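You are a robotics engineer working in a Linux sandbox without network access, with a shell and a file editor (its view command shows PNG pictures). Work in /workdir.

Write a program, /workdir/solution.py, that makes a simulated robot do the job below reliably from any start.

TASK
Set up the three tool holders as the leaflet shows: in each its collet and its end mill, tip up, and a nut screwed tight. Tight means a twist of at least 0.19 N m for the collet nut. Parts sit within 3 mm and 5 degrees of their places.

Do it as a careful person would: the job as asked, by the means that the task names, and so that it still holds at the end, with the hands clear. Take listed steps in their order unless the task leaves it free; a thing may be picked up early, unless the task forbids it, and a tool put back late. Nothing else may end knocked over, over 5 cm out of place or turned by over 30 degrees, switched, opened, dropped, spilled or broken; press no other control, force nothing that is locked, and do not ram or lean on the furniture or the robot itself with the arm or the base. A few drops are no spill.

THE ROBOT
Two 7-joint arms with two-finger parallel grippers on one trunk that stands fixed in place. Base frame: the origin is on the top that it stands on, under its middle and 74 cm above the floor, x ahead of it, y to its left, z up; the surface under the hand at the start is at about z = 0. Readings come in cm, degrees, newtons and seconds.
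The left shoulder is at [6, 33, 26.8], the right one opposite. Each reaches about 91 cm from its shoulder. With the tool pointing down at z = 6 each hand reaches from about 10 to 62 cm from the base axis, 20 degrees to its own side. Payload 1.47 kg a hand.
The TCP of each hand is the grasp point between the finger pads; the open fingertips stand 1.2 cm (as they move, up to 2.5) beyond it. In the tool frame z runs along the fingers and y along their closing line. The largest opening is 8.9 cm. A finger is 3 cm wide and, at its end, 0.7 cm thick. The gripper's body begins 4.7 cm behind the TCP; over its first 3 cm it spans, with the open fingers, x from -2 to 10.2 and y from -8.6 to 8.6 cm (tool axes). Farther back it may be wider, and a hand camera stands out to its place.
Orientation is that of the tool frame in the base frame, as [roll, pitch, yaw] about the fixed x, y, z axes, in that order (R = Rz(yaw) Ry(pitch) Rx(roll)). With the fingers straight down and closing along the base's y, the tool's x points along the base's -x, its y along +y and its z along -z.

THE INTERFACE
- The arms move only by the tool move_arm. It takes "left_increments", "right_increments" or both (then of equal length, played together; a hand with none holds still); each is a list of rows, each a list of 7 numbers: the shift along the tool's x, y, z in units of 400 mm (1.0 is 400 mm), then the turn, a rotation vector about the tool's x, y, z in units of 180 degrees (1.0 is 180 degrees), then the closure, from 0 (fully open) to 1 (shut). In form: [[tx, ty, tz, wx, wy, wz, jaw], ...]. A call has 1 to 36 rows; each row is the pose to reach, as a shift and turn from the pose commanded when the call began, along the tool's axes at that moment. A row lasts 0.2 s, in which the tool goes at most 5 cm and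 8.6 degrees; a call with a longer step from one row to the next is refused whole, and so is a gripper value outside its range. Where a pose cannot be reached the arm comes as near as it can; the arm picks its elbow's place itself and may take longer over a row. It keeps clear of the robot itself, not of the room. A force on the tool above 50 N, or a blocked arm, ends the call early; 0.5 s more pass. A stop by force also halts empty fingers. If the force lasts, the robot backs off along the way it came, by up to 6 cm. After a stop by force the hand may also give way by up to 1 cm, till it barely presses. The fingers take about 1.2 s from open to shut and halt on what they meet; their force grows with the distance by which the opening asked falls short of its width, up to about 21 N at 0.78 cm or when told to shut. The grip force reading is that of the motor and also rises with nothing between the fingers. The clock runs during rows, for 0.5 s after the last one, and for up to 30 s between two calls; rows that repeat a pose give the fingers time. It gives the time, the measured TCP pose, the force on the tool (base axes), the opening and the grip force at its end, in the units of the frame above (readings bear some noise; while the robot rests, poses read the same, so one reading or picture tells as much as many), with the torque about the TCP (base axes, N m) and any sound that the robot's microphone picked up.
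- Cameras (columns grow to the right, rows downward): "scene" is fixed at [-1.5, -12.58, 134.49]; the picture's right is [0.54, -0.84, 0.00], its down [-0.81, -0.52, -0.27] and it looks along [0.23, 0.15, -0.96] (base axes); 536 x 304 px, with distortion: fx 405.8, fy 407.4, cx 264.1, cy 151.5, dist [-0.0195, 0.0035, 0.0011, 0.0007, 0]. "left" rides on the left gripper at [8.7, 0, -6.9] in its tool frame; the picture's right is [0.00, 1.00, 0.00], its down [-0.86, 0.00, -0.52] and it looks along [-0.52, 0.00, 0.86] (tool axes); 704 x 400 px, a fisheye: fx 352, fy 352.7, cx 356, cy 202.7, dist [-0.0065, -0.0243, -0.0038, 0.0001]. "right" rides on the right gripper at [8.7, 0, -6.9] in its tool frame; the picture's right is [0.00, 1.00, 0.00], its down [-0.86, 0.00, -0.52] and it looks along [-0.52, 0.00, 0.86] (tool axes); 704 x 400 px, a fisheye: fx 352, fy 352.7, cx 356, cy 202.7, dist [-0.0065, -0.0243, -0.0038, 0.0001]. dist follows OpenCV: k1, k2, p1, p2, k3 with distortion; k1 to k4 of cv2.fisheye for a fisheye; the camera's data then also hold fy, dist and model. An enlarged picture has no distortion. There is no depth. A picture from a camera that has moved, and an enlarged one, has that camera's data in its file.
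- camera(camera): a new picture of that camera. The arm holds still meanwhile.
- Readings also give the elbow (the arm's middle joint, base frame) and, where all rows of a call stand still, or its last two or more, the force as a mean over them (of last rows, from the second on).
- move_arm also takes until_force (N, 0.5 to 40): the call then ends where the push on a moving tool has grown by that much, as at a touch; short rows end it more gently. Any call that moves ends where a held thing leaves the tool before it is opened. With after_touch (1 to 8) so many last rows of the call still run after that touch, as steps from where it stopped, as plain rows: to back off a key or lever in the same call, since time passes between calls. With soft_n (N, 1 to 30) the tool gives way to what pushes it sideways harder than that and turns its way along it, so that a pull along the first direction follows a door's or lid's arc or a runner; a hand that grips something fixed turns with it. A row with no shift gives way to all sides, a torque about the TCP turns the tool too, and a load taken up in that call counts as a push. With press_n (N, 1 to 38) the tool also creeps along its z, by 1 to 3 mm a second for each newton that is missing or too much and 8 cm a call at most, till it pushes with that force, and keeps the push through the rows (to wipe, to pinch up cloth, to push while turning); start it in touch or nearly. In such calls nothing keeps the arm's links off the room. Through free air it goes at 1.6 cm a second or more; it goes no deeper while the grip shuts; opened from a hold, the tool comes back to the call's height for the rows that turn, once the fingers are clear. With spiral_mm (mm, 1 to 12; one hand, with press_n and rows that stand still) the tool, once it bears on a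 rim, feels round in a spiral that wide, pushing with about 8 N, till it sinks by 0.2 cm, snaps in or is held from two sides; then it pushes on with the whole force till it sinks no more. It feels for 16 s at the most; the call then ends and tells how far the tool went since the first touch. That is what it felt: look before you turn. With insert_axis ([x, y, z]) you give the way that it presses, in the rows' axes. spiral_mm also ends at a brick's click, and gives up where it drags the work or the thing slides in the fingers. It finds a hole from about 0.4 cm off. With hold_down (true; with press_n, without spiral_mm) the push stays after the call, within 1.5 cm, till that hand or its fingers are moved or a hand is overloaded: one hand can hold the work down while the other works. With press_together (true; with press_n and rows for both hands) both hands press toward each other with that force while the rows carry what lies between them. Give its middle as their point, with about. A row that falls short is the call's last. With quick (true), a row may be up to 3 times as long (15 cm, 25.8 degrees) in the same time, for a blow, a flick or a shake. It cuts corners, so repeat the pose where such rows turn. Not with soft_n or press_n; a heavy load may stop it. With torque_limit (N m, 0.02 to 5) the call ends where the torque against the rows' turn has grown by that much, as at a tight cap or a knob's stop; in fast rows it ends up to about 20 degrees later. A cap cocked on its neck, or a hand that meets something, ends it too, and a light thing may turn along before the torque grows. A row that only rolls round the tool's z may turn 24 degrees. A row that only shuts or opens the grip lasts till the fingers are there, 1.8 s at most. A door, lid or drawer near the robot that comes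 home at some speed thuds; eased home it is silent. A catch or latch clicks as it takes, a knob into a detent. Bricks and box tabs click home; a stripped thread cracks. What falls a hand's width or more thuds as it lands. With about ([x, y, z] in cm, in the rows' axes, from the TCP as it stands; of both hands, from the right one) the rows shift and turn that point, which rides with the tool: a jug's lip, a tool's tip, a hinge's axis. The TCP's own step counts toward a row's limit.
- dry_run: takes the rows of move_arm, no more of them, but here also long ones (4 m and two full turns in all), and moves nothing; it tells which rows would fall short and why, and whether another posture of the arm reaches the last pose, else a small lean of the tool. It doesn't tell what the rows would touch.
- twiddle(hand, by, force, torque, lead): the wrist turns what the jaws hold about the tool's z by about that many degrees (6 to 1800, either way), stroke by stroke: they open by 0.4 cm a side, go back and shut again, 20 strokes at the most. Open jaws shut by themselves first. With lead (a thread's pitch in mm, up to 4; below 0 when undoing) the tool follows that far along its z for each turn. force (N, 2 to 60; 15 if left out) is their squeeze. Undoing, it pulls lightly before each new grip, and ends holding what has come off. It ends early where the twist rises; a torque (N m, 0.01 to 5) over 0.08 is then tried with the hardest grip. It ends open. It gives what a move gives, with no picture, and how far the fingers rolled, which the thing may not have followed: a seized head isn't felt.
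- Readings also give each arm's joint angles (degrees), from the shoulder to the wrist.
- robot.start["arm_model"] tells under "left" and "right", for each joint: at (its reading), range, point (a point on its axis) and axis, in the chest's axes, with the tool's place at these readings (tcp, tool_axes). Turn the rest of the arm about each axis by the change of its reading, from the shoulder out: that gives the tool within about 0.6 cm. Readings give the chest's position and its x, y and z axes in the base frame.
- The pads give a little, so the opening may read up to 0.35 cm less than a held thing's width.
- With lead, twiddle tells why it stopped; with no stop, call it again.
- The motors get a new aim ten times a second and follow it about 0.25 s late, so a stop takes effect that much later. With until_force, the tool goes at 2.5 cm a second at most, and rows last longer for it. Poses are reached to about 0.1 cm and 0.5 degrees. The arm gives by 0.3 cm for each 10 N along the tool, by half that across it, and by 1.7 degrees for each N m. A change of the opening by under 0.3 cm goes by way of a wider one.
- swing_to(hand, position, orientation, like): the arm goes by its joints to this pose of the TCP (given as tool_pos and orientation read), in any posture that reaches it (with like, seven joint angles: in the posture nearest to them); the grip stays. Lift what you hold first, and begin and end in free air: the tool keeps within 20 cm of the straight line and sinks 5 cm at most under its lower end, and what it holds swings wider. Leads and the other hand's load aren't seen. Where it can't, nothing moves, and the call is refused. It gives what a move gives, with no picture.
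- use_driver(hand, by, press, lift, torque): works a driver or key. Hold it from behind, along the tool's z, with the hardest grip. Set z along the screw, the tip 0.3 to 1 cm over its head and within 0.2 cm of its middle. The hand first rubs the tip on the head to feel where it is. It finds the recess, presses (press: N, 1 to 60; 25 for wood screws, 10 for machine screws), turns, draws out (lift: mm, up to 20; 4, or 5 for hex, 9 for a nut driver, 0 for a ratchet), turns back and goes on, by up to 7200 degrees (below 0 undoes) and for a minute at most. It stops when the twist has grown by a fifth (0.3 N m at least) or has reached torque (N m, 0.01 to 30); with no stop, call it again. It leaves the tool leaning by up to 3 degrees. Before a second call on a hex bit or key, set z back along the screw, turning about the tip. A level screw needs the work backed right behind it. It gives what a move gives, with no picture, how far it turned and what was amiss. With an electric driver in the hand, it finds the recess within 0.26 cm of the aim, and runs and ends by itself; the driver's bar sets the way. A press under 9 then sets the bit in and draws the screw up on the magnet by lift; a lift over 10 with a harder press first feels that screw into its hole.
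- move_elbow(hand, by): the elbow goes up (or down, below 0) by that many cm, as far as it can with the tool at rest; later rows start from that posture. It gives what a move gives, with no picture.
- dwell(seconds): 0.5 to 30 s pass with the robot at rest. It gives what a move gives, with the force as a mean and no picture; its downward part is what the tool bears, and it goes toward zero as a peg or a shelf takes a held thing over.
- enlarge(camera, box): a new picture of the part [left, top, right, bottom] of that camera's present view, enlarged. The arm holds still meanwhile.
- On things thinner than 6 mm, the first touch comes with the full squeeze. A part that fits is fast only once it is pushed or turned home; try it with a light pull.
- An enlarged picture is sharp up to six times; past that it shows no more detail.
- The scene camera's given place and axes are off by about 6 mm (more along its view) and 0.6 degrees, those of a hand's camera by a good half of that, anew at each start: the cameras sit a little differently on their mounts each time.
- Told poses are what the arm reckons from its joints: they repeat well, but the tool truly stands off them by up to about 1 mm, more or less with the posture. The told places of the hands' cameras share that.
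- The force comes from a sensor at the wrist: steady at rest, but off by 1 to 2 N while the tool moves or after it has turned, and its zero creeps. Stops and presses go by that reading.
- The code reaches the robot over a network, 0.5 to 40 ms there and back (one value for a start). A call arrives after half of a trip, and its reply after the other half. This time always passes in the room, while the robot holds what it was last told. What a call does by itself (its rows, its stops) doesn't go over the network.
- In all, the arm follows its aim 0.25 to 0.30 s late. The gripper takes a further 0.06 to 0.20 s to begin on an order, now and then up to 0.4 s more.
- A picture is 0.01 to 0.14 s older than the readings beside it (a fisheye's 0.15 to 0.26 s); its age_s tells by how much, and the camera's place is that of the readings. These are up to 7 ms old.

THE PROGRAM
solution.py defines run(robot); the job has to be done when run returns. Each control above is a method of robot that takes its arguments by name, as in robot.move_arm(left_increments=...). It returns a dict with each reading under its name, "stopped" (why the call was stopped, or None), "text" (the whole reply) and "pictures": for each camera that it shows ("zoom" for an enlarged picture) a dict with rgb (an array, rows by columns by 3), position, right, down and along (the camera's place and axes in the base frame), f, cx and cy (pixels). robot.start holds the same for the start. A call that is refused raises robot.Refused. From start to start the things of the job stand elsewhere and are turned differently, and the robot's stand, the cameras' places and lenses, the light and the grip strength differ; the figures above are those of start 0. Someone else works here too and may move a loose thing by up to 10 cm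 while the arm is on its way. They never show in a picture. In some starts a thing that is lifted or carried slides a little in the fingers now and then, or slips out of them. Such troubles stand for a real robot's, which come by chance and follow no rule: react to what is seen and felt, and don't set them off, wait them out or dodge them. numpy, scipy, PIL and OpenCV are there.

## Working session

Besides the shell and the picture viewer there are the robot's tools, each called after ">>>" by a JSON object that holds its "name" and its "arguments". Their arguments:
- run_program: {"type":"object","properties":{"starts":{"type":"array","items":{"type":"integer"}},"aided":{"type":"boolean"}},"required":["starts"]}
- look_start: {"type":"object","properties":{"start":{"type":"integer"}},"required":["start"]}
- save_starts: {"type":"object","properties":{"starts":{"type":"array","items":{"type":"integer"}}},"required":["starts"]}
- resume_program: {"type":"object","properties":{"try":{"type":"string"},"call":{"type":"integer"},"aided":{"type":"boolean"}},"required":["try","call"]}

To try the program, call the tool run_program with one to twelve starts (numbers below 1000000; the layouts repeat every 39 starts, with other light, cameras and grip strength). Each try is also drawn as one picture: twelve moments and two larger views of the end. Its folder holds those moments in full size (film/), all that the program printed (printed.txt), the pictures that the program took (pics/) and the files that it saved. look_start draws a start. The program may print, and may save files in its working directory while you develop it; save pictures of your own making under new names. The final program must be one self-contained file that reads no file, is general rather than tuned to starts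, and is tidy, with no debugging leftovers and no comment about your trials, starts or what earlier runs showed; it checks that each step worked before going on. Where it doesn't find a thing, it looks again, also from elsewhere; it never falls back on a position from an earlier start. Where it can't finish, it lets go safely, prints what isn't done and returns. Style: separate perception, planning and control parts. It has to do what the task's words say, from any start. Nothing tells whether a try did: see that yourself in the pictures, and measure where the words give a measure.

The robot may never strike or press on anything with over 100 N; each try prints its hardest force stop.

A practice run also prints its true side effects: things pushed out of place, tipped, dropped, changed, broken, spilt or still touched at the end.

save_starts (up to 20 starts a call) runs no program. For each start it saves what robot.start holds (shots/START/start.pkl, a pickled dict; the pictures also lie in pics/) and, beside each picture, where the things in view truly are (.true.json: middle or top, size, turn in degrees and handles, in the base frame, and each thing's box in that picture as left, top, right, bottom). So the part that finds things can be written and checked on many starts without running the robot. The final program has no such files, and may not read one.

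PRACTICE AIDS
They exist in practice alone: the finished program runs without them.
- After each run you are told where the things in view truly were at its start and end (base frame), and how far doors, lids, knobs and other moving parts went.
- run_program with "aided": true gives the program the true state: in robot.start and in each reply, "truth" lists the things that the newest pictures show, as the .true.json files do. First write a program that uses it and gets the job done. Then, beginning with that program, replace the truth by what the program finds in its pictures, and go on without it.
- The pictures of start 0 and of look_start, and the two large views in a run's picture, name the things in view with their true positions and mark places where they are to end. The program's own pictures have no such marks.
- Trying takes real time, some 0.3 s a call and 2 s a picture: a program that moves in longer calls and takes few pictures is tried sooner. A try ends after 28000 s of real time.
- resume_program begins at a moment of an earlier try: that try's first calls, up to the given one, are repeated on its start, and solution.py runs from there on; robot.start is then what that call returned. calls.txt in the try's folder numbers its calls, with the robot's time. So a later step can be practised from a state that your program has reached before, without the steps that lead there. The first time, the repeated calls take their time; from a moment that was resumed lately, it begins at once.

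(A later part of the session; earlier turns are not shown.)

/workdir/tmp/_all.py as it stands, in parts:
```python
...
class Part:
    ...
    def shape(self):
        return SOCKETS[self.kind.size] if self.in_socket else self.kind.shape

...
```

>>> {"name": "run_program", "arguments": {"starts": [1,2,7,9,12,13,18,19,20,22,34,38], "aided": true}}

```text
start 1: the program ran to its end; ended at 758 s after 442 calls; force stops 0; side effects: none; picture: runs/017_start1/film.png
truly, at the start (base frame, cm): setting block middle [24.9, 7.7, 6.7], turned 0.0 degrees; small collet middle [34.3, 40.5, 2.1], turned -23.0 degrees; small end mill middle [29.9, -16.5, 4.6], turned -89.0 degrees; medium collet middle [49.5, 3.3, 2.1], turned -62.0 degrees; medium end mill middle [37.0, -19.3, 5.0], turned -89.0 degrees; large collet middle [28.4, 23.6, 2.9], turned 156.0 degrees; large end mill middle [44.0, -22.2, 5.4], turned -89.0 degrees; collet nut middle [24.9, 44.3, 1.1], turned -101.0 degrees; collet nut middle [20.7, 23.0, 1.6], turned 158.0 degrees; collet nut middle [45.3, 33.0, 1.8], turned -5.0 degrees; leaflet middle [64.3, 11.5, 13.3], turned -95.0 degrees; end mill board middle [36.6, -19.3, 1.7], turned -89.0 degrees; collet board middle [33.5, 30.5, 0.9], turned -90.0 degrees
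truly, at the end (base frame, cm): setting block middle [24.9, 7.7, 6.7], turned 0.0 degrees; small collet middle [16.4, 4.1, 12.4], turned -120.0 degrees; small end mill middle [16.4, 4.1, 14.1], turned -42.0 degrees; medium collet middle [25.0, 13.3, 12.4], turned -55.0 degrees; medium end mill middle [25.0, 13.3, 14.5], turned -61.0 degrees; large collet middle [33.4, 4.0, 12.4], turned 155.0 degrees; large end mill middle [33.4, 4.0, 14.9], turned -46.0 degrees; collet nut middle [25.0, 13.3, 13.3], turned 171.0 degrees; collet nut middle [20.7, 23.0, 1.6], turned 158.0 degrees; collet nut middle [16.4, 4.2, 13.3], turned -64.0 degrees; collet board middle [33.5, 30.5, 0.9], turned -90.0 degrees; end mill board middle [36.5, -19.3, 1.7], turned -89.0 degrees; grey t-shirt middle [61.4, 45.2, 5.4], its own corners (two of the hem, then the upper outer ends) [[58.5, 36.4, 0.2], [60.3, 41.2, 0.1], [67.6, 34.9, 1.7], [65.7, 37.9, 0.5]], the middle of its top edge [61.9, 48.1, 9.8], 10% lying open; blue t-shirt middle [61.9, -34.3, 4.4], its own corners (two of the hem, then the upper outer ends) [[61.8, -22.0, 0.2], [62.6, -36.2, 0.1], [52.3, -24.2, 0.1], [67.6, -27.2, 0.1]], the middle of its top edge [58.5, -48.0, 0.5], 13% lying open
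251 medium end mill: it has slipped out of the fingers
685 nut: the right hand does not get there: it found no way there; nothing moved
692 nut: the right hand does not get there: it found no way there; nothing moved
699 nut: the right hand does not get there: it found no way there; nothing moved
707 nut: the right hand does not get there: it found no way there; nothing moved
714 nut: the right hand does not get there: it found no way there; nothing moved
722 nut: the right hand does not get there: it found no way there; nothing moved
730 nut: the right hand does not get there: it found no way there; nothing moved
738 nut: the right hand does not get there: it found no way there; nothing moved
746 nut: the right hand does not get there: it found no way there; nothing moved
753 nut: the right hand does not get there: it found no way there; nothing moved
755 Giving up: the nut does not go into its holder
758 Not done: the nut is not in the large holder; the nut of the large holder is not tight

start 2: the program ran to its end; ended at 391 s after 290 calls; force stops 0; side effects: none; picture: runs/017_start2/film.png
truly, at the start (base frame, cm): setting block middle [29.8, 0.7, 6.7], turned 79.0 degrees; small collet middle [49.6, -1.4, 2.1], turned -93.0 degrees; small end mill middle [26.0, -21.4, 4.6], turned -87.0 degrees; medium collet middle [19.2, 22.2, 2.1], turned 3.0 degrees; medium end mill middle [33.1, -24.0, 5.0], turned -87.0 degrees; large collet middle [46.4, 19.4, 2.1], turned 17.0 degrees; large end mill middle [40.3, -26.6, 5.4], turned -87.0 degrees; collet nut middle [20.3, 29.5, 1.5], turned 16.0 degrees; collet nut middle [34.0, 21.1, 1.9], turned 54.0 degrees; collet nut middle [46.3, 28.8, 1.6], turned 135.0 degrees; blue t-shirt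 middle [61.9, -39.3, 4.4], its own corners (two of the hem, then the upper outer ends) [[61.8, -27.0, 0.2], [62.6, -41.2, 0.1], [52.3, -29.2, 0.1], [67.6, -32.2, 0.1]], the middle of its top edge [58.5, -53.0, 0.5], 13% lying open; end mill board middle [32.7, -24.0, 1.7], turned -87.0 degrees; leaflet middle [65.4, 5.1, 13.3], turned -87.0 degrees; collet board middle [33.5, 25.5, 0.9], turned -90.0 degrees
truly, at the end (base frame, cm): setting block middle [29.8, 0.7, 6.7], turned 79.0 degrees; small collet middle [31.7, -8.3, 12.4], turned -76.0 degrees; small end mill middle [26.0, -21.4, 4.6], turned -87.0 degrees; medium collet middle [10.7, 17.8, 2.1], turned 3.0 degrees; medium end mill middle [33.1, -24.0, 5.0], turned -87.0 degrees; large collet middle [46.4, 19.4, 2.1], turned 17.0 degrees; large end mill middle [40.3, -26.6, 5.4], turned -87.0 degrees; collet nut middle [20.3, 29.5, 1.5], turned 16.0 degrees; collet nut middle [34.0, 21.1, 1.9], turned 54.0 degrees; collet nut middle [46.3, 28.8, 1.6], turned 135.0 degrees; collet board middle [33.5, 25.5, 0.9], turned -90.0 degrees; end mill board middle [32.7, -24.0, 1.7], turned -87.0 degrees; grey t-shirt middle [61.4, 40.2, 5.4], its own corners (two of the hem, then the upper outer ends) [[58.5, 31.4, 0.2], [60.3, 36.2, 0.1], [67.6, 29.9, 1.7], [65.7, 32.9, 0.5]], the middle of its top edge [61.9, 43.1, 9.8], 10% lying open; blue t-shirt middle [61.9, -39.3, 4.4], its own corners (two of the hem, then the upper outer ends) [[61.8, -27.0, 0.2], [62.6, -41.2, 0.1], [52.3, -29.2, 0.1], [67.6, -32.2, 0.1]], the middle of its top edge [58.5, -53.0, 0.5], 13% lying open
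169 medium collet: the fingers stand at 0.0 cm
194 medium collet: the right hand does not get there: it found no way there; nothing moved
215 medium collet: the right hand does not get there: it found no way there; nothing moved
236 medium collet: the right hand does not get there: it found no way there; nothing moved
260 medium collet: the right hand does not get there: it found no way there; nothing moved
282 medium collet: the right hand does not get there: it found no way there; nothing moved
306 medium collet: the right hand does not get there: it found no way there; nothing moved
329 medium collet: the right hand does not get there: it found no way there; nothing moved
353 medium collet: the right hand does not get there: it found no way there; nothing moved
373 medium collet: the right hand does not get there: it found no way there; nothing moved
375 Giving up: the medium collet does not go into its holder
391 Not done: the small end mill is not in the small holder; the nut is not in the small holde

start 7: the program ran to its end; ended at 589 s after 421 calls; force stops 0; side effects: none; picture: runs/017_start7/film.png
truly, at the start (base frame, cm): setting block middle [32.0, -5.0, 6.7], turned -90.0 degrees; small collet middle [44.9, 33.1, 2.1], turned -39.0 degrees; small end mill middle [26.9, -26.5, 4.6], turned -90.0 degrees; medium collet middle [17.8, 5.6, 2.1], turned -41.0 degrees; medium end mill middle [33.9, -29.5, 5.0], turned -90.0 degrees; large collet middle [38.3, 10.3, 2.3], turned 17.0 degrees; large end mill middle [40.9, -32.5, 5.4], turned -90.0 degrees; collet nut middle [36.4, 29.7, 1.8], turned 36.0 degrees; collet nut middle [25.0, 31.9, 1.1], turned 123.0 degrees; collet nut middle [46.0, -2.0, 1.1], turned -174.0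 degrees; leaflet middle [62.3, 1.0, 13.3], turned -87.0 degrees; end mill board middle [33.5, -29.5, 1.7], turned -90.0 degrees; blue t-shirt middle [61.9, -44.3, 4.4], its own corners (two of the hem, then the upper outer ends) [[61.8, -32.0, 0.2], [62.6, -46.2, 0.1], [52.3, -34.1, 0.1], [67.6, -37.1, 0.1]], the middle of its top edge [58.5, -57.9, 0.5], 13% lying open; collet board middle [33.5, 20.5, 0.9], turned -90.0 degrees
truly, at the end (base frame, cm): setting block middle [32.0, -5.0, 6.7], turned -90.0 degrees; small collet middle [28.3, 3.5, 12.4], turned -16.0 degrees; small end mill middle [26.9, -26.5, 4.6], turned -90.0 degrees; medium collet middle [37.5, -5.0, 12.4], turned -137.0 degrees; medium end mill middle [33.9, -29.5, 5.0], turned -90.0 degrees; large collet middle [38.3, 10.3, 2.3], turned 17.0 degrees; large end mill middle [40.9, -32.5, 5.4], turned -90.0 degrees; collet nut middle [36.4, 29.7, 1.8], turned 36.0 degrees; collet nut middle [25.0, 31.9, 1.1], turned 123.0 degrees; collet nut middle [46.0, -2.0, 1.1], turned -174.0 degrees; end mill board middle [33.5, -29.5, 1.7], turned -90.0 degrees; collet board middle [33.5, 20.5, 0.9], turned -90.0 degrees; grey t-shirt middle [61.4, 35.2, 5.3], its own corners (two of the hem, then the upper outer ends) [[58.5, 26.4, 0.2], [60.3, 31.2, 0.1], [67.6, 24.9, 1.7], [65.7, 27.9, 0.5]], the middle of its top edge [61.9, 38.1, 9.7], 10% lying open; blue t-shirt middle [61.9, -44.3, 4.4], its own corners (two of the hem, then the upper outer ends) [[61.8, -32.0, 0.2], [62.6, -46.2, 0.1], [52.3, -34.1, 0.1], [67.6, -37.1, 0.1]], the middle of its top edge [58.5, -57.9, 0.5], 13% lying open
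131 small collet: it has slipped out of the fingers
207 small collet: it has slipped out of the fingers
252 medium collet: it has slipped out of the fingers
277 medium collet: the left hand does not get there: stopped (left hand): the held thing left 
337 medium collet: it is not seen at the holder
583 Giving up: the medium collet is not found
589 Not done: the small end mill is not in the small holder; the nut is not in the small holde

start 9: the program ran to its end; ended at 898 s after 399 calls; force stops 0; side effects: none; picture: runs/017_start9/film.png
truly, at the start (base frame, cm): setting block middle [17.6, 3.6, 6.7], turned 89.0 degrees; small collet middle [48.9, 29.4, 2.1], turned 150.0 degrees; small end mill middle [28.4, -16.4, 4.6], turned -87.0 degrees; medium collet middle [48.8, 15.5, 2.1], turned 36.0 degrees; medium end mill middle [35.5, -19.1, 5.0], turned -87.0 degrees; large collet middle [34.3, 18.6, 1.5], turned -180.0 degrees; large end mill middle [42.6, -21.7, 5.4], turned -87.0 degrees; collet nut middle [45.0, 43.2, 1.1], turned 142.0 degrees; collet nut middle [44.4, 22.0, 1.6], turned -104.0 degrees; collet nut middle [28.9, 43.2, 1.1], turned -166.0 degrees; end mill board middle [35.1, -19.1, 1.7], turned -87.0 degrees; blue t-shirt middle [61.9, -34.3, 4.4], its own corners (two of the hem, then the upper outer ends) [[61.8, -22.0, 0.2], [62.6, -36.2, 0.1], [52.3, -24.1, 0.1], [67.6, -27.1, 0.1]], the middle of its top edge [58.5, -47.9, 0.5], 13% lying open; leaflet middle [62.6, 6.1, 13.3], turned -90.0 degrees; collet board middle [33.5, 30.5, 0.9], turned -90.0 degrees
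truly, at the end (base frame, cm): setting block middle [17.6, 3.6, 6.7], turned 89.0 degrees; small collet middle [21.1, -4.9, 12.4], turned 59.0 degrees; medium collet middle [12.0, 3.7, 12.4], turned -3.0 degrees; medium end mill middle [12.0, 3.7, 14.5], turned -44.0 degrees; large collet middle [21.4, 12.0, 12.4], turned 22.0 degrees; large end mill middle [21.4, 12.0, 14.9], turned -27.0 degrees; collet nut middle [21.1, -4.9, 13.3], turned 12.0 degrees; collet nut middle [12.0, 3.7, 13.3], turned -164.0 degrees; collet nut middle [21.4, 12.1, 13.3], turned 59.0 degrees; collet board middle [33.5, 30.5, 0.9], turned -90.0 degrees; end mill board middle [35.1, -19.1, 1.7], turned -87.0 degrees; grey t-shirt middle [61.4, 45.2, 5.4], its own corners (two of the hem, then the upper outer ends) [[58.5, 36.4, 0.2], [60.3, 41.2, 0.1], [67.5, 34.9, 1.6], [65.7, 38.0, 0.5]], the middle of its top edge [61.9, 48.2, 9.8], 10% lying open; blue t-shirt middle [61.9, -34.3, 4.4], its own corners (two of the hem, then the upper outer ends) [[61.8, -22.0, 0.2], [62.6, -36.2, 0.1], [52.3, -24.1, 0.1], [67.6, -27.1, 0.1]], the middle of its top edge [58.5, -47.9, 0.5], 13% lying open
898 All three holders are set up and tight.

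start 12: the program ran to its end; ended at 1037 s after 502 calls; force stops 0; side effects: none; picture: runs/017_start12/film.png
truly, at the start (base frame, cm): setting block middle [27.7, 1.9, 6.7], turned -17.0 degrees; small collet middle [47.3, 16.5, 2.1], turned -74.0 degrees; small end mill middle [26.9, -21.5, 4.6], turned -90.0 degrees; medium collet middle [49.2, 23.6, 1.5], turned 95.0 degrees; medium end mill middle [33.9, -24.5, 5.0], turned -90.0 degrees; large collet middle [31.4, 22.3, 2.9], turned 165.0 degrees; large end mill middle [40.9, -27.5, 5.4], turned -90.0 degrees; collet nut middle [18.7, 28.1, 1.1], turned 137.0 degrees; collet nut middle [42.1, 36.8, 1.1], turned -10.0 degrees; collet nut middle [40.7, 29.6, 2.1], turned -90.0 degrees; end mill board middle [33.5, -24.5, 1.7], turned -90.0 degrees; collet board middle [33.4, 25.3, 0.9], turned -90.0 degrees; leaflet middle [64.4, -3.3, 13.3], turned -95.0 degrees; blue t-shirt middle [61.9, -39.3, 4.4], its own corners (two of the hem, then the upper outer ends) [[61.8, -27.0, 0.2], [62.6, -41.2, 0.1], [52.3, -29.1, 0.1], [67.6, -32.1, 0.1]], the middle of its top edge [58.5, -52.9, 0.5], 13% lying open
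truly, at the end (base frame, cm): setting block middle [27.7, 1.9, 6.7], turned -17.0 degrees; small collet middle [18.5, 1.0, 12.4], turned -146.0 degrees; medium collet middle [29.4, 7.2, 12.4], turned -87.0 degrees; medium end mill middle [29.4, 7.2, 14.5], turned -52.0 degrees; large collet middle [34.7, -4.1, 12.4], turned 131.0 degrees; large end mill middle [34.8, -4.1, 14.9], turned -48.0 degrees; collet nut middle [34.7, -4.1, 13.3], turned -171.0 degrees; collet nut middle [18.5, 1.0, 13.3], turned -173.0 degrees; collet nut middle [29.4, 7.2, 13.3], turned -130.0 degrees; collet board middle [33.4, 25.3, 0.9], turned -90.0 degrees; end mill board middle [33.5, -24.5, 1.7], turned -90.0 degrees; grey t-shirt middle [61.4, 40.2, 5.4], its own corners (two of the hem, then the upper outer ends) [[58.5, 31.4, 0.2], [60.3, 36.2, 0.1], [67.5, 29.9, 1.7], [65.7, 33.0, 0.5]], the middle of its top edge [61.9, 43.2, 9.8], 10% lying open; blue t-shirt middle [61.9, -39.3, 4.4], its own corners (two of the hem, then the upper outer ends) [[61.8, -27.0, 0.2], [62.6, -41.2, 0.1], [52.3, -29.1, 0.1], [67.6, -32.1, 0.1]], the middle of its top edge [58.5, -52.9, 0.5], 13% lying open
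843 nut: the hand does not get down to it: the pose is out of reach
1037 All three holders are set up and tight.

start 13: the program ran to its end; ended at 997 s after 480 calls; force stops 0; side effects: none; picture: runs/017_start13/film.png
truly, at the start (base frame, cm): setting block middle [32.4, -8.9, 6.7], turned -93.0 degrees; small collet middle [24.8, 29.2, 2.1], turned 78.0 degrees; small end mill middle [26.9, -31.5, 4.6], turned -90.0 degrees; medium collet middle [48.8, 17.0, 1.5], turned -91.0 degrees; medium end mill middle [33.9, -34.5, 5.0], turned -90.0 degrees; large collet middle [37.6, 20.7, 2.9], turned -31.0 degrees; large end mill middle [40.9, -37.5, 5.4], turned -90.0 degrees; collet nut middle [17.1, 8.7, 1.1], turned -136.0 degrees; collet nut middle [22.7, 23.0, 1.7], turned 96.0 degrees; collet nut middle [48.1, -5.0, 1.1], turned -123.0 degrees; end mill board middle [33.5, -34.5, 1.7], turned -90.0 degrees; leaflet middle [64.9, -5.3, 13.3], turned -89.0 degrees; blue t-shirt middle [61.9, -49.3, 4.4], its own corners (two of the hem, then the upper outer ends) [[61.8, -37.0, 0.2], [62.6, -51.2, 0.1], [52.3, -39.2, 0.1], [67.6, -42.2, 0.1]], the middle of its top edge [58.5, -63.0, 0.5], 13% lying open; collet board middle [33.7, 15.3, 0.9], turned -91.0 degrees
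truly, at the end (base frame, cm): setting block middle [32.4, -8.9, 6.7], turned -93.0 degrees; small collet middle [29.1, -0.2, 12.4], turned -2.0 degrees; small end mill middle [29.1, -0.2, 14.1], turned -87.0 degrees; medium collet middle [37.9, -9.1, 12.4], turned -75.0 degrees; medium end mill middle [37.9, -9.1, 14.5], turned -64.0 degrees; large collet middle [28.3, -17.2, 12.4], turned -105.0 degrees; large end mill middle [28.4, -17.2, 14.9], turned -48.0 degrees; collet nut middle [37.9, -9.1, 13.3], turned 171.0 degrees; collet nut middle [28.3, -17.2, 13.3], turned 149.0 degrees; collet nut middle [29.1, -0.2, 13.3], turned -76.0 degrees; end mill board middle [33.5, -34.5, 1.7], turned -90.0 degrees; collet board middle [33.7, 15.3, 0.9], turned -91.0 degrees; blue t-shirt middle [61.9, -49.3, 4.4], its own corners (two of the hem, then the upper outer ends) [[61.8, -37.0, 0.2], [62.6, -51.2, 0.1], [52.3, -39.2, 0.1], [67.6, -42.2, 0.1]], the middle of its top edge [58.5, -63.0, 0.5], 13% lying open; grey t-shirt middle [61.3, 30.2, 5.3], its own corners (two of the hem, then the upper outer ends) [[58.5, 21.4, 0.2], [60.3, 26.2, 0.1], [67.6, 19.9, 1.7], [65.7, 22.9, 0.5]], the middle of its top edge [61.9, 33.2, 9.7], 10% lying open
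196 medium collet: the left hand does not get there: stopped (left hand): the held thing left 
265 medium collet: it has slipped out of the fingers
315 large collet: it has slipped out of the fingers
359 small end mill: the small end mill is not where it was
997 All three holders are set up and tight.

start 18: the program ran to its end; ended at 230 s after 185 calls; force stops 0; side effects: none; picture: runs/017_start18/film.png
truly, at the start (base frame, cm): setting block middle [28.1, 2.7, 6.7], turned 93.0 degrees; small collet middle [15.9, 30.4, 2.1], turned 104.0 degrees; small end mill middle [21.9, -16.5, 4.6], turned -90.0 degrees; medium collet middle [12.5, 8.9, 2.1], turned -117.0 degrees; medium end mill middle [28.9, -19.5, 5.0], turned -90.0 degrees; large collet middle [43.3, 6.4, 2.1], turned -130.0 degrees; large end mill middle [35.9, -22.5, 5.4], turned -90.0 degrees; collet nut middle [18.8, 41.4, 1.6], turned -61.0 degrees; collet nut middle [36.9, 42.3, 1.1], turned -56.0 degrees; collet nut middle [15.6, 23.4, 1.6], turned -87.0 degrees; blue t-shirt middle [56.9, -34.3, 4.4], its own corners (two of the hem, then the upper outer ends) [[56.8, -22.0, 0.2], [57.6, -36.2, 0.1], [47.3, -24.2, 0.1], [62.6, -27.2, 0.1]], the middle of its top edge [53.5, -48.0, 0.5], 13% lying open; leaflet middle [58.1, 12.9, 13.3], turned -90.0 degrees; collet board middle [28.5, 31.0, 0.9], turned -90.0 degrees; end mill board middle [28.5, -19.5, 1.7], turned -90.0 degrees
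truly, at the end (base frame, cm): setting block middle [28.1, 2.7, 6.7], turned 93.0 degrees; small collet middle [15.9, 30.4, 2.1], turned 104.0 degrees; small end mill middle [21.9, -16.5, 4.6], turned -90.0 degrees; medium collet middle [12.5, 8.9, 2.1], turned -117.0 degrees; medium end mill middle [28.9, -19.5, 5.0], turned -90.0 degrees; large collet middle [43.3, 6.4, 2.1], turned -130.0 degrees; large end mill middle [35.9, -22.5, 5.4], turned -90.0 degrees; collet nut middle [18.8, 41.4, 1.6], turned -61.0 degrees; collet nut middle [36.9, 42.3, 1.1], turned -56.0 degrees; collet nut middle [15.6, 23.4, 1.6], turned -87.0 degrees; collet board middle [28.5, 31.0, 0.9], turned -90.0 degrees; grey t-shirt middle [56.4, 45.2, 5.4], its own corners (two of the hem, then the upper outer ends) [[53.5, 36.4, 0.2], [55.3, 41.2, 0.1], [62.6, 34.9, 1.7], [60.7, 37.9, 0.5]], the middle of its top edge [56.9, 48.1, 9.8], 10% lying open; end mill board middle [28.5, -19.5, 1.7], turned -90.0 degrees; blue t-shirt middle [56.9, -34.3, 4.4], its own corners (two of the hem, then the upper outer ends) [[56.8, -22.0, 0.2], [57.6, -36.2, 0.1], [47.3, -24.2, 0.1], [62.6, -27.2, 0.1]], the middle of its top edge [53.5, -48.0, 0.5], 13% lying open
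135 small collet: the hand does not get down to it: the pose is out of reach
150 small collet: the left hand does not get there: it found no way there; nothing moved
161 small collet: the left hand does not get there: it found no way there; nothing moved
170 small collet: the left hand does not get there: it found no way there; nothing moved
180 small collet: the left hand does not get there: it found no way there; nothing moved
189 small collet: the left hand does not get there: it found no way there; nothing moved
198 small collet: the left hand does not get there: it found no way there; nothing moved
206 small collet: the left hand does not get there: it found no way there; nothing moved
216 small collet: the left hand does not get there: it found no way there; nothing moved
224 small collet: the left hand does not get there: it found no way there; nothing moved
226 Giving up: the small collet does not go into its holder
230 Not done: the small collet is not in the small holder; the small end mill is not in the sm

start 19: the program ran to its end; ended at 171 s after 125 calls; force stops 0; side effects: none; picture: runs/017_start19/film.png
truly, at the start (base frame, cm): setting block middle [35.3, -5.1, 6.7], turned -165.0 degrees; small collet middle [26.1, 19.8, 2.9], turned -54.0 degrees; small end mill middle [29.6, -26.2, 4.6], turned -100.0 degrees; medium collet middle [38.1, 8.1, 1.5], turned 7.0 degrees; medium end mill middle [36.0, -30.4, 5.0], turned -100.0 degrees; large collet middle [47.0, 22.8, 2.1], turned 25.0 degrees; large end mill middle [42.3, -34.7, 5.4], turned -100.0 degrees; collet nut middle [26.3, 29.5, 1.8], turned 143.0 degrees; collet nut middle [18.0, 27.8, 1.1], turned -98.0 degrees; collet nut middle [41.3, 31.3, 1.5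], turned 80.0 degrees; end mill board middle [35.6, -30.4, 1.7], turned -100.0 degrees; collet board middle [33.5, 20.5, 0.9], turned -90.0 degrees; blue t-shirt middle [61.9, -44.3, 4.4], its own corners (two of the hem, then the upper outer ends) [[61.8, -32.0, 0.2], [62.6, -46.2, 0.1], [52.3, -34.1, 0.1], [67.6, -37.1, 0.1]], the middle of its top edge [58.5, -57.9, 0.5], 13% lying open
truly, at the end (base frame, cm): setting block middle [35.3, -5.1, 6.7], turned -165.0 degrees; small collet middle [42.6, 0.6, 12.4], turned -68.0 degrees; small end mill middle [29.6, -26.2, 4.6], turned -100.0 degrees; medium collet middle [38.1, 8.1, 1.5], turned 7.0 degrees; medium end mill middle [36.0, -30.4, 5.0], turned -100.0 degrees; large collet middle [47.0, 22.8, 2.1], turned 25.0 degrees; large end mill middle [42.3, -34.7, 5.4], turned -100.0 degrees; collet nut middle [26.3, 29.5, 1.8], turned 143.0 degrees; collet nut middle [18.0, 27.8, 1.1], turned -98.0 degrees; collet nut middle [41.3, 31.3, 1.5], turned 80.0 degrees; end mill board middle [35.6, -30.4, 1.7], turned -100.0 degrees; collet board middle [33.5, 20.5, 0.9], turned -90.0 degrees; grey t-shirt middle [61.4, 35.2, 5.4], its own corners (two of the hem, then the upper outer ends) [[58.5, 26.4, 0.2], [60.3, 31.2, 0.1], [67.5, 24.9, 1.7], [65.7, 28.0, 0.5]], the middle of its top edge [61.9, 38.2, 9.8], 10% lying open; blue t-shirt middle [61.9, -44.3, 4.4], its own corners (two of the hem, then the upper outer ends) [[61.8, -32.0, 0.2], [62.6, -46.2, 0.1], [52.3, -34.1, 0.1], [67.6, -37.1, 0.1]], the middle of its top edge [58.5, -57.9, 0.5], 13% lying open
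128 small collet: it has slipped out of the fingers
162 Giving up: no way is found to take the medium collet to its holder
171 Not done: the small end mill is not in the small holder; the nut is not in the small holde

start 20: the program ran to its end; ended at 1061 s after 653 calls; force stops 0; side effects: none; picture: runs/017_start20/film.png
truly, at the start (base frame, cm): setting block middle [33.2, 4.7, 6.7], turned -82.0 degrees; small collet middle [44.1, 41.3, 2.1], turned -5.0 degrees; small end mill middle [26.9, -16.5, 4.6], turned -90.0 degrees; medium collet middle [17.6, 0.5, 2.1], turned -135.0 degrees; medium end mill middle [33.9, -19.5, 5.0], turned -90.0 degrees; large collet middle [34.6, 42.5, 1.5], turned -180.0 degrees; large end mill middle [40.9, -22.5, 5.4], turned -90.0 degrees; collet nut middle [37.1, 27.5, 2.0], turned 163.0 degrees; collet nut middle [18.5, 34.7, 1.1], turned -94.0 degrees; collet nut middle [27.0, 42.6, 1.1], turned 118.0 degrees; leaflet middle [67.2, 1.9, 13.3], turned -90.0 degrees; collet board middle [33.5, 30.5, 0.9], turned -90.0 degrees; end mill board middle [33.5, -19.5, 1.7], turned -90.0 degrees; grey t-shirt middle [61.4, 45.2, 5.4], its own corners (two of the hem, then the upper outer ends) [[58.5, 36.4, 0.2], [60.3, 41.2, 0.1], [67.6, 34.9, 1.7], [65.7, 37.9, 0.5]], the middle of its top edge [61.9, 48.1, 9.8], 10% lying open
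truly, at the end (base frame, cm): setting block middle [33.2, 4.7, 6.7], turned -82.0 degrees; small collet middle [28.5, 12.6, 12.4], turned -125.0 degrees; small end mill middle [28.5, 12.6, 14.1], turned -72.0 degrees; large collet middle [30.7, -4.2, 12.4], turned 135.0 degrees; large end mill middle [30.7, -4.2, 14.9], turned -59.0 degrees; collet nut middle [28.5, 12.6, 13.3], turned 104.0 degrees; collet nut middle [18.9, 35.1, 1.1], turned -90.0 degrees; collet board middle [33.5, 30.5, 0.9], turned -90.0 degrees; end mill board middle [33.5, -19.5, 1.7], turned -90.0 degrees; grey t-shirt middle [61.4, 45.2, 5.4], its own corners (two of the hem, then the upper outer ends) [[58.5, 36.4, 0.2], [60.3, 41.2, 0.1], [67.6, 34.9, 1.7], [65.7, 37.9, 0.5]], the middle of its top edge [61.9, 48.1, 9.8], 10% lying open; blue t-shirt middle [61.9, -34.3, 4.4], its own corners (two of the hem, then the upper outer ends) [[61.8, -22.0, 0.2], [62.6, -36.2, 0.1], [52.3, -24.2, 0.1], [67.6, -27.2, 0.1]], the middle of its top edge [58.5, -48.0, 0.5], 13% lying open
311 large collet: it has slipped out of the fingers
696 nut: it has slipped out of the fingers
737 nut: it does not get to the holder: stopped in row 8 (left hand): the force on the tool ch
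785 nut: it does not get to the holder: stopped in row 8 (left hand): the force on the tool ch
834 nut: it does not get to the holder: stopped in row 8 (left hand): the force on the tool ch
887 nut: it does not get to the holder: stopped in row 7 (left hand): the force on the tool ch
942 nut: it does not get to the holder: stopped in row 8 (left hand): the force on the tool ch
998 nut: it does not get to the holder: stopped in row 7 (left hand): the force on the tool ch
1047 nut: it has slipped out of the fingers
1052 Giving up: no way is found to take the nut to its holder
1061 Not done: the nut is not in the medium holder; the nut is not in the large holder; the nut

start 22: the program ran to its end; ended at 835 s after 398 calls; force stops 0; side effects: none; picture: runs/017_start22/film.png
truly, at the start (base frame, cm): setting block middle [33.0, 4.1, 6.7], turned -78.0 degrees; small collet middle [12.0, 20.4, 2.1], turned 89.0 degrees; small end mill middle [21.9, -16.5, 4.6], turned -90.0 degrees; medium collet middle [43.4, 24.5, 2.1], turned -34.0 degrees; medium end mill middle [28.9, -19.5, 5.0], turned -90.0 degrees; large collet middle [34.7, 23.2, 2.9], turned -105.0 degrees; large end mill middle [35.9, -22.5, 5.4], turned -90.0 degrees; collet nut middle [16.7, 39.9, 1.6], turned -67.0 degrees; collet nut middle [30.7, 42.7, 1.1], turned 139.0 degrees; collet nut middle [15.9, 29.8, 1.6], turned -80.0 degrees; end mill board middle [28.5, -19.5, 1.7], turned -90.0 degrees; leaflet middle [60.9, 4.7, 13.3], turned -93.0 degrees; blue t-shirt middle [56.9, -34.3, 4.4], its own corners (two of the hem, then the upper outer ends) [[56.8, -22.0, 0.2], [57.6, -36.2, 0.1], [47.3, -24.1, 0.1], [62.6, -27.1, 0.1]], the middle of its top edge [53.5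, -47.9, 0.5], 13% lying open; collet board middle [28.5, 30.5, 0.9], turned -90.0 degrees
truly, at the end (base frame, cm): setting block middle [33.0, 4.1, 6.7], turned -78.0 degrees; small collet middle [27.6, 11.7, 12.4], turned 112.0 degrees; small end mill middle [27.6, 11.7, 14.1], turned -85.0 degrees; medium collet middle [38.4, 5.3, 12.4], turned -119.0 degrees; medium end mill middle [38.4, 5.3, 14.5], turned -62.0 degrees; large collet middle [31.1, -4.9, 12.4], turned -92.0 degrees; large end mill middle [31.1, -4.9, 14.9], turned -63.0 degrees; collet nut middle [38.4, 5.3, 13.3], turned -149.0 degrees; collet nut middle [27.6, 11.7, 13.3], turned 11.0 degrees; collet nut middle [15.6, 20.4, 1.1], turned 51.0 degrees; collet board middle [28.5, 30.5, 0.9], turned -90.0 degrees; grey t-shirt middle [56.4, 45.2, 5.4], its own corners (two of the hem, then the upper outer ends) [[53.5, 36.4, 0.2], [55.3, 41.2, 0.1], [62.5, 34.9, 1.7], [60.7, 38.0, 0.5]], the middle of its top edge [56.9, 48.2, 9.8], 10% lying open; end mill board middle [28.5, -19.5, 1.7], turned -90.0 degrees; blue t-shirt middle [56.9, -34.3, 4.4], its own corners (two of the hem, then the upper outer ends) [[56.8, -22.0, 0.2], [57.6, -36.2, 0.1], [47.3, -24.1, 0.1], [62.6, -27.1, 0.1]], the middle of its top edge [53.5, -47.9, 0.5], 13% lying open
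539 nut: the hand does not get down to it: the pose is out of reach
748 nut: the hand does not get down to it: the pose is out of reach
776 nut: it does not come up: the pose is out of reach
798 nut: the nut is not where it was
822 nut: the nut is not where it was
825 Giving up: no way is found to take the nut to its holder
835 Not done: the nut is not in the large holder; the nut of the large holder is not tight

start 34: the program ran to its end; ended at 244 s after 187 calls; force stops 0; side effects: none; picture: runs/017_start34/film.png
truly, at the start (base frame, cm): setting block middle [35.6, -4.7, 6.7], turned 109.0 degrees; small collet middle [17.6, 26.3, 2.1], turned -67.0 degrees; small end mill middle [26.9, -26.5, 4.6], turned -90.0 degrees; medium collet middle [28.3, 32.7, 1.5], turned -180.0 degrees; medium end mill middle [33.9, -29.5, 5.0], turned -90.0 degrees; large collet middle [34.0, 33.5, 1.5], turned 2.0 degrees; large end mill middle [40.9, -32.5, 5.4], turned -90.0 degrees; collet nut middle [25.9, 15.9, 2.0], turned 162.0 degrees; collet nut middle [41.5, 30.1, 1.7], turned -20.0 degrees; collet nut middle [47.4, 19.6, 1.1], turned 107.0 degrees; end mill board middle [33.5, -29.5, 1.7], turned -90.0 degrees; blue t-shirt middle [61.9, -44.3, 4.4], its own corners (two of the hem, then the upper outer ends) [[61.8, -32.0, 0.2], [62.6, -46.2, 0.1], [52.3, -34.1, 0.1], [67.6, -37.1, 0.1]], the middle of its top edge [58.5, -57.9, 0.5], 13% lying open; collet board middle [33.5, 20.5, 0.9], turned -90.0 degrees; leaflet middle [64.0, 0.9, 13.3], turned -95.0 degrees
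truly, at the end (base frame, cm): setting block middle [35.6, -4.7, 6.7], turned 109.0 degrees; small collet middle [17.6, 26.3, 2.1], turned -67.0 degrees; small end mill middle [26.9, -26.5, 4.6], turned -90.0 degrees; medium collet middle [28.3, 32.7, 1.5], turned -180.0 degrees; medium end mill middle [33.9, -29.5, 5.0], turned -90.0 degrees; large collet middle [34.0, 33.5, 1.5], turned 2.0 degrees; large end mill middle [40.9, -32.5, 5.4], turned -90.0 degrees; collet nut middle [25.9, 15.9, 2.0], turned 162.0 degrees; collet nut middle [41.5, 30.1, 1.7], turned -20.0 degrees; collet nut middle [47.4, 19.6, 1.1], turned 107.0 degrees; end mill board middle [33.5, -29.5, 1.7], turned -90.0 degrees; collet board middle [33.5, 20.5, 0.9], turned -90.0 degrees; grey t-shirt middle [61.4, 35.2, 5.4], its own corners (two of the hem, then the upper outer ends) [[58.5, 26.4, 0.2], [60.3, 31.2, 0.1], [67.5, 24.9, 1.7], [65.7, 28.0, 0.5]], the middle of its top edge [61.9, 38.2, 9.8], 10% lying open; blue t-shirt middle [61.9, -44.3, 4.4], its own corners (two of the hem, then the upper outer ends) [[61.8, -32.0, 0.2], [62.6, -46.2, 0.1], [52.3, -34.1, 0.1], [67.6, -37.1, 0.1]], the middle of its top edge [58.5, -57.9, 0.5], 13% lying open
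121 small collet: the right hand does not get there: it found no way there; nothing moved
136 small collet: the right hand does not get there: it found no way there; nothing moved
146 small collet: the right hand does not get there: it found no way there; nothing moved
161 small collet: the right hand does not get there: it found no way there; nothing moved
175 small collet: the right hand does not get there: it found no way there; nothing moved
186 small collet: the right hand does not get there: it found no way there; nothing moved
200 small collet: the right hand does not get there: it found no way there; nothing moved
211 small collet: the right hand does not get there: it found no way there; nothing moved
222 small collet: the right hand does not get there: it found no way there; nothing moved
236 small collet: the right hand does not get there: it found no way there; nothing moved
238 Giving up: the small collet does not go into its holder
244 Not done: the small collet is not in the small holder; the small end mill is not in the sm

start 38: the program ran to its end; ended at 1027 s after 487 calls; force stops 0; side effects: none; picture: runs/017_start38/film.png
truly, at the start (base frame, cm): setting block middle [26.9, -10.0, 6.7], turned -90.0 degrees; small collet middle [13.9, 12.2, 1.5], turned -91.0 degrees; small end mill middle [21.7, -31.2, 4.6], turned -94.0 degrees; medium collet middle [31.3, 5.3, 2.3], turned -142.0 degrees; medium end mill middle [28.5, -34.6, 5.0], turned -94.0 degrees; large collet middle [14.0, -12.3, 2.1], turned 13.0 degrees; large end mill middle [35.3, -38.1, 5.4], turned -94.0 degrees; collet nut middle [12.1, 4.0, 1.1], turned -53.0 degrees; collet nut middle [16.4, 26.5, 1.1], turned -82.0 degrees; collet nut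 middle [42.8, -10.0, 1.1], turned 24.0 degrees; leaflet middle [60.1, -8.5, 13.3], turned -86.0 degrees; end mill board middle [28.1, -34.6, 1.7], turned -94.0 degrees; collet board middle [28.5, 15.5, 0.9], turned -90.0 degrees; blue t-shirt middle [56.9, -49.3, 4.4], its own corners (two of the hem, then the upper outer ends) [[56.8, -37.0, 0.2], [57.6, -51.2, 0.1], [47.3, -39.2, 0.1], [62.6, -42.2, 0.1]], the middle of its top edge [53.5, -63.0, 0.5], 13% lying open; grey t-shirt middle [56.4, 30.2, 5.4], its own corners (two of the hem, then the upper outer ends) [[53.5, 21.4, 0.2], [55.3, 26.2, 0.1], [62.6, 19.9, 1.7], [60.7, 22.9, 0.5]], the middle of its top edge [56.9, 33.1, 9.8], 10% lying open
truly, at the end (base frame, cm): setting block middle [27.0, -10.0, 6.7], turned -90.0 degrees; small collet middle [23.3, -1.5, 12.4], turned -79.0 degrees; medium collet middle [32.5, -10.0, 12.4], turned -137.0 degrees; medium end mill middle [32.5, -10.0, 14.5], turned -39.0 degrees; large collet middle [23.3, -18.5, 12.4], turned 55.0 degrees; large end mill middle [23.3, -18.5, 14.9], turned -33.0 degrees; collet nut middle [32.5, -10.0, 13.3], turned -109.0 degrees; collet nut middle [23.3, -18.5, 13.3], turned -23.0 degrees; collet nut middle [23.3, -1.5, 13.3], turned 62.0 degrees; end mill board middle [28.1, -34.6, 1.7], turned -94.0 degrees; blue t-shirt middle [56.9, -49.3, 4.4], its own corners (two of the hem, then the upper outer ends) [[56.8, -37.0, 0.2], [57.6, -51.2, 0.1], [47.3, -39.2, 0.1], [62.6, -42.2, 0.1]], the middle of its top edge [53.5, -63.0, 0.5], 13% lying open; grey t-shirt middle [56.4, 30.2, 5.4], its own corners (two of the hem, then the upper outer ends) [[53.5, 21.4, 0.2], [55.3, 26.2, 0.1], [62.5, 19.9, 1.6], [60.7, 22.9, 0.5]],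 the middle of its top edge [56.9, 33.1, 9.8], 10% lying open; collet board middle [28.5, 15.5, 0.9], turned -90.0 degrees
212 medium collet: it has slipped out of the fingers
419 nut: it has slipped out of the fingers
436 nut: the fingers stand at 0.0 cm
640 nut: it lies otherwise than planned for
1027 All three holders are set up and tight.
```

```bash
cd /workdir; for s in 1 2 34 18; do echo "== $s"; grep -B3 -m1 "found no way" runs/017_start$s/log.txt | grep "plan\|move_arm" | cut -c1-250; done; echo; for s in 12 18 22; do echo "== $s"; grep -B9 "PRINT.*out of reach" runs/017_start$s/log.txt | grep "plan v\|move_arm" | cut -c1-420; done
```

```text
== 1
 669.8    plan v115 2.2s right nut [20.89 22.82  1.78] t11.6 m0.86 | true collet nut d=[ 0.19 -0.18  0.18] t11  gt-10 fr0.4 o6.6 c1.4+1.9+0.7 q[ 79.  10.  -1. 107. -10.  51. -14.] q[ 53. -11.  -0. 127.   1.  54.  -8.]
== 2
 182.5    plan v056 6.0s right medium collet [10.76 17.71  2.03] t0.1 m0.75 | true medium collet d=[ 0.06 -0.09 -0.07] t0  gt-0 fr2.2 o4.6 c0.4+1.4+0.7 q[ 84.   8.  -0. 111.  -0.  62. 125.] q[ 62. -13.  -0. 132.  -0.  61.   2.]
== 34
 111.1    plan v034 2.3s right small collet [17.51 26.3   1.99] t0.3 m0.72 | true small collet d=[-0.09  0.   -0.11] t0  gt10 fr2.2 o4.6 c0.8+1.6+0.6 q[ 44.  37.  42.  87. -15.  65.  93.] q[ 31.   0.  -0. 118.   0.  72.   1.]
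== 18
 137.8    plan v044 4.5s left small collet [15.95 30.44  2.06] t0.0 m0.69 | true small collet d=[ 0.05  0.04 -0.04] t0  gt30 fr2.2 o4.6 c1.8+2.1+0.9 q[ -2. -51.  -1. 160.   6. 100.  14.] q[46. 16. -1. 99. 21. 87. 40.]

== 12
 828.6    plan v154 1.3s right nut [18.68 27.84  1.28] t0.5 m0.90 | true collet nut d=[-0.02 -0.26  0.18] t0  gt10 fr0.4 o6.6 c1.5+1.5+0.6 q[ 48.  39.  42.  70. -15.  81.  93.] q[ 44.  -4.  -0. 116.   2.  78.  13.]
== 18
 119.4    plan v040 2.8s left small collet [15.96 30.44  2.09] t0.1 m0.73 | true small collet d=[ 0.06  0.04 -0.01] t0  gt30 fr2.2 o4.6 c1.8+1.6+0.9 q[ 17. -49.   0. 159.  -1. 100.  -2.] q[46. 16. -1. 99. 21. 87. 40.]
== 22
 520.9    plan v101 3.0s left nut [16.82 39.65  1.76] t10.9 m0.86 | true collet nut d=[ 0.12 -0.25  0.16] t11  gt30 fr0.4 o6.6 c2.3+1.9+0.9 q[-66. -47.  -4. 154.  16. 106.  18.] q[ 50.   9.   2. 102. -19.  93. -36.]
 733.3    plan v117 1.9s left nut [16.06 29.63  1.79] t12.8 m0.85 | true collet nut d=[ 0.16 -0.17  0.19] t12  gt45 fr0.4 o6.6 c3.1+1.5+1.1 q[  9. -47.  -1. 152.   4. 108.   9.] q[38. 15. -1. 99. 35. 96. 47.]
 751.1    plan v120 7.6s left nut [16.06 29.78  1.62] t12.3 m0.79 | true collet nut d=[ 0.16 -0.02  0.02] t12  gt45 fr0.4 o6.6 c3.2+2.3+1.1 q[ 29. -45.   1. 151.  -4. 108.   2.] q[38. 15. -1. 99. 35. 96. 47.]
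```

```bash
cd /workdir && grep -h "TRUTH" runs/017_start{2,7,13,19,20,38}/log.txt | cut -c1-62 | paste - - ; grep -B8 -m1 "not seen at the holder" runs/017_start7/log.txt | cut -c1-200; grep -B7 -m1 "does not get to the holder" runs/017_start20/log.txt | cut -c1-230
```

```text
 165.6 TRUTH medium collet now [14.1 19.6  2.1] t 0 before [ar	 167.9 TRUTH medium collet now [10.7 17.8  2.1] t 0 before [ar
 130.6 TRUTH small collet now [42.6 34.8  1.5] t 90 before [ar	 186.3 TRUTH small collet now [45.4 36.9  2.1] t 0 before [arr
 277.4 TRUTH medium collet now [18.8  7.2  1.5] t 90 before [a	 279.0 TRUTH medium collet now [18.1  7.4  1.5] t 90 before [a
 173.2 TRUTH medium collet now [50.  13.   1.5] t 90 before [a	 194.5 TRUTH medium collet now [49.2  9.8  2.8] t 53 before [a
 195.6 TRUTH medium collet now [48.5  7.9  1.5] t 90 before [a	 242.6 TRUTH medium collet now [45.4 30.9  2.1] t 0 before [ar
 354.2 TRUTH large collet now [36.5 47.5  2.1] t 0 before [arr	1049.0 TRUTH collet nut now [18.9 35.1  1.1] t 0 before [array
 150.1 TRUTH small collet now [28.9 31.1  2.1] t 0 before [arr	 213.9 TRUTH medium collet now [ 45.9 -18.7   2.1] t 0 before 
 434.1 TRUTH collet nut now [43.1 -2.2  1.1] t 0 before [array	
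 320.5 insert right w2.88
 327.4    locate_held v079 0.1s [ 2.06 -0.01  4.38] ax[-0.68  0.   -0.73] m0.76 change [-0.15 -0.01  0.13] | true medium collet d=[ 0.06  0.1  -0.03] t2
 327.4    holder v080 [37.54 -4.86  7.35] moved [ 0.53  0.04 -0.05] m0.85
 330.2    locate_held v081 0.1s [ 2.06 -0.01  4.38] ax[-0.68  0.   -0.73] m0.71 change [ 0. -0. -0.] | true medium collet d=[ 0.01  0.07 -0.1 ] t0
 330.2    holder v082 [37.53 -4.89  7.34] moved [-0.01 -0.03 -0.01] m0.81
 333.6 let_go foot [37.53 -4.89 11.78] F[ 0.4 -0.2 -1.7]
 336.6    holder v083 [37.54 -4.87  7.33] moved [ 0.01  0.02 -0.01] m0.66
 336.6    locate_fitted v083 0.1s medium collet [ 0.01 -0.02  2.47] t0.8 m0.19 | true medium collet d=[ 0.04  0.13 -0.54] t0
 336.6 PRINT medium collet: it is not seen at the holder
 716.3    locate_loose v155 0.1s nut [18.63 34.66  1.13] t0.0 m0.87 | true collet nut d=[ 0.13 -0.04  0.03] t0
 725.8 insert left w4.91
 729.4    locate_held v156 0.1s [1.43 0.01 2.89] ax[-0.5  -0.   -0.87] m0.89 change [-0.13  0.01  0.13] | true collet nut d=[ 0.04 -0.07 -0.09] t0
 729.4    holder v157 [38.79  5.35  7.34] moved [ 0.    0.02 -0.05] m0.45
 732.9    locate_held v158 0.1s [1.42 0.01 2.89] ax[-0.5  -0.01 -0.87] m0.85 change [-0.01  0.    0.01] | true collet nut d=[-0.03 -0.13 -0.  ] t0
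 732.9    holder v159 [38.79  5.33  7.37] moved [-0.01 -0.03  0.03] m0.59
 736.7     move_arm left [39.18, 5.45, 18.32] F [0.2, -0.1, 0.5] w 4.91 stopped in row 8 (left hand): the force on the tool changed by as much as was asked; the commanded pose now li []
 736.7 PRINT nut: it does not get to the holder: stopped in row 8 (left hand): the force on the tool changed by as much as was asked; the commanded pose now lies on the row's line, as far along as the tool got
```

```bash
cd /workdir && grep -A3 -m1 "^ 736.7 recover" runs/017_start20/log.txt | cut -c1-200; grep "plan v.*nut" runs/017_start20/log.txt | cut -c95-260 | sed -n 2,9p; grep "survey" runs/017_start20/log.txt | cut -c1-330; python - <<'E'
import cv2,numpy as np
def L(f,w=430):
    im=cv2.rotate(cv2.imread(f),cv2.ROTATE_180); return cv2.resize(im,(w,int(im.shape[0]*w/im.shape[1])),interpolation=cv2.INTER_AREA)
a=[L('runs/017_start20/v158.jpg'),L('runs/017_start20/v159.jpg'),L('runs/017_start7/v083.jpg')]
h=max(i.shape[0] for i in a); a=[np.pad(i,((0,h-i.shape[0]),(0,0),(0,0))) for i in a]
cv2.imwrite('tmp/o.png',np.hstack(a))
E
```

```text
 736.7 recover left w4.91
 737.8 set_down left w4.91
 740.7    locate_held v160 0.1s [1.42 0.01 2.88] ax[-0.49 -0.   -0.87] m0.88 change [ 0.   -0.   -0.01] | true collet nut d=[-0.04 -0.13 -0.05] t1
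 743.8    locate_held v161 0.1s [1.41 0.01 2.89] ax[-0.49 -0.   -0.87] m0.91 change [-0.01 -0.    0.01] | true collet nut d=[-0.01 -0.07 -0.09] t0
.24  0.26] t0  gt-0 fr0.8 o6.6 c0.5+1.6+0.6 q[-24. -52.  -0. 154.   0.  77.  62.] q[ 40.  -9.  -0. 122.   0.  67.  -5.]
.19  0.18] t0  gt30 fr0.4 o6.6 c2.6+1.1+0.8 q[ -6. -44.   0. 150.  -0. 104.  -1.] q[ 30.   8.  -2. 103.  20.  91.  40.]
.06  0.11] t0  gt30 fr0.4 o6.6 c2.6+1.3+0.8 q[  8. -47.   2. 151.  -8. 104. -19.] q[ 35.  15.  -1.  93.  10. 101.  19.]
.07  0.1 ] t0  gt30 fr0.4 o6.6 c2.6+1.8+0.9 q[-23. -46.  -2. 151.   8. 104.  19.] q[ 41.  17.   0.  90.  -2. 103.  -4.]
6 0.12] t0  gt-30 fr0.4 o6.6 c2.6+1.7+1.0 q[  9. -47.   2. 152.  -9. 103. 158.] q[  28.   -2.   -2.  117.   29.   78. -119.]
.1   0.35] t0  gt-30 fr0.4 o6.6 c2.6+1.8+1.1 q[-33. -47.  23. 149.   6. 105. 158.] q[ 53.  -0.   2. 115. -27.  80. 123.]
.05  0.36] t0  gt-30 fr0.4 o6.6 c2.6+2.0+1.1 q[   7.  -50.  -23.  151.   -1.  103. -147.] q[  31.    8.   -2.  103.   20.   91. -140.]
0.05  0.35] t0  gt30 fr0.4 o6.6 c2.6+3.0+0.9 q[ -6. -43.   0. 149.  -1. 104.  -2.] q[ 49.   9.   2. 101. -19.  93. -36.]
  37.0    survey v011 6.7s block [34.21  5.12  7.4 ] -82 boards [(array([ 62.56, -35.24,   0.8 ]), -82), (array([ 33.95, -18.88,   0.8 ]), 1)] holders {'large': array([31.16, -3.61,  7.4 ]), 'small': array([28.95, 12.73,  7.4 ]), 'medium': array([38.89,  5.75,  7.4 ])}
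 216.1    survey v064 7.3s block [33.92  4.66  7.4 ] -82 boards [(array([33.62, 30.12,  0.8 ]), 0), (array([ 33.62, -19.38,   0.8 ]), 0)] holders {'large': array([30.82, -4.34,  7.4 ]), 'small': array([28.52, 12.52,  7.4 ]), 'medium': array([38.79,  5.32,  7.4 ])}
```

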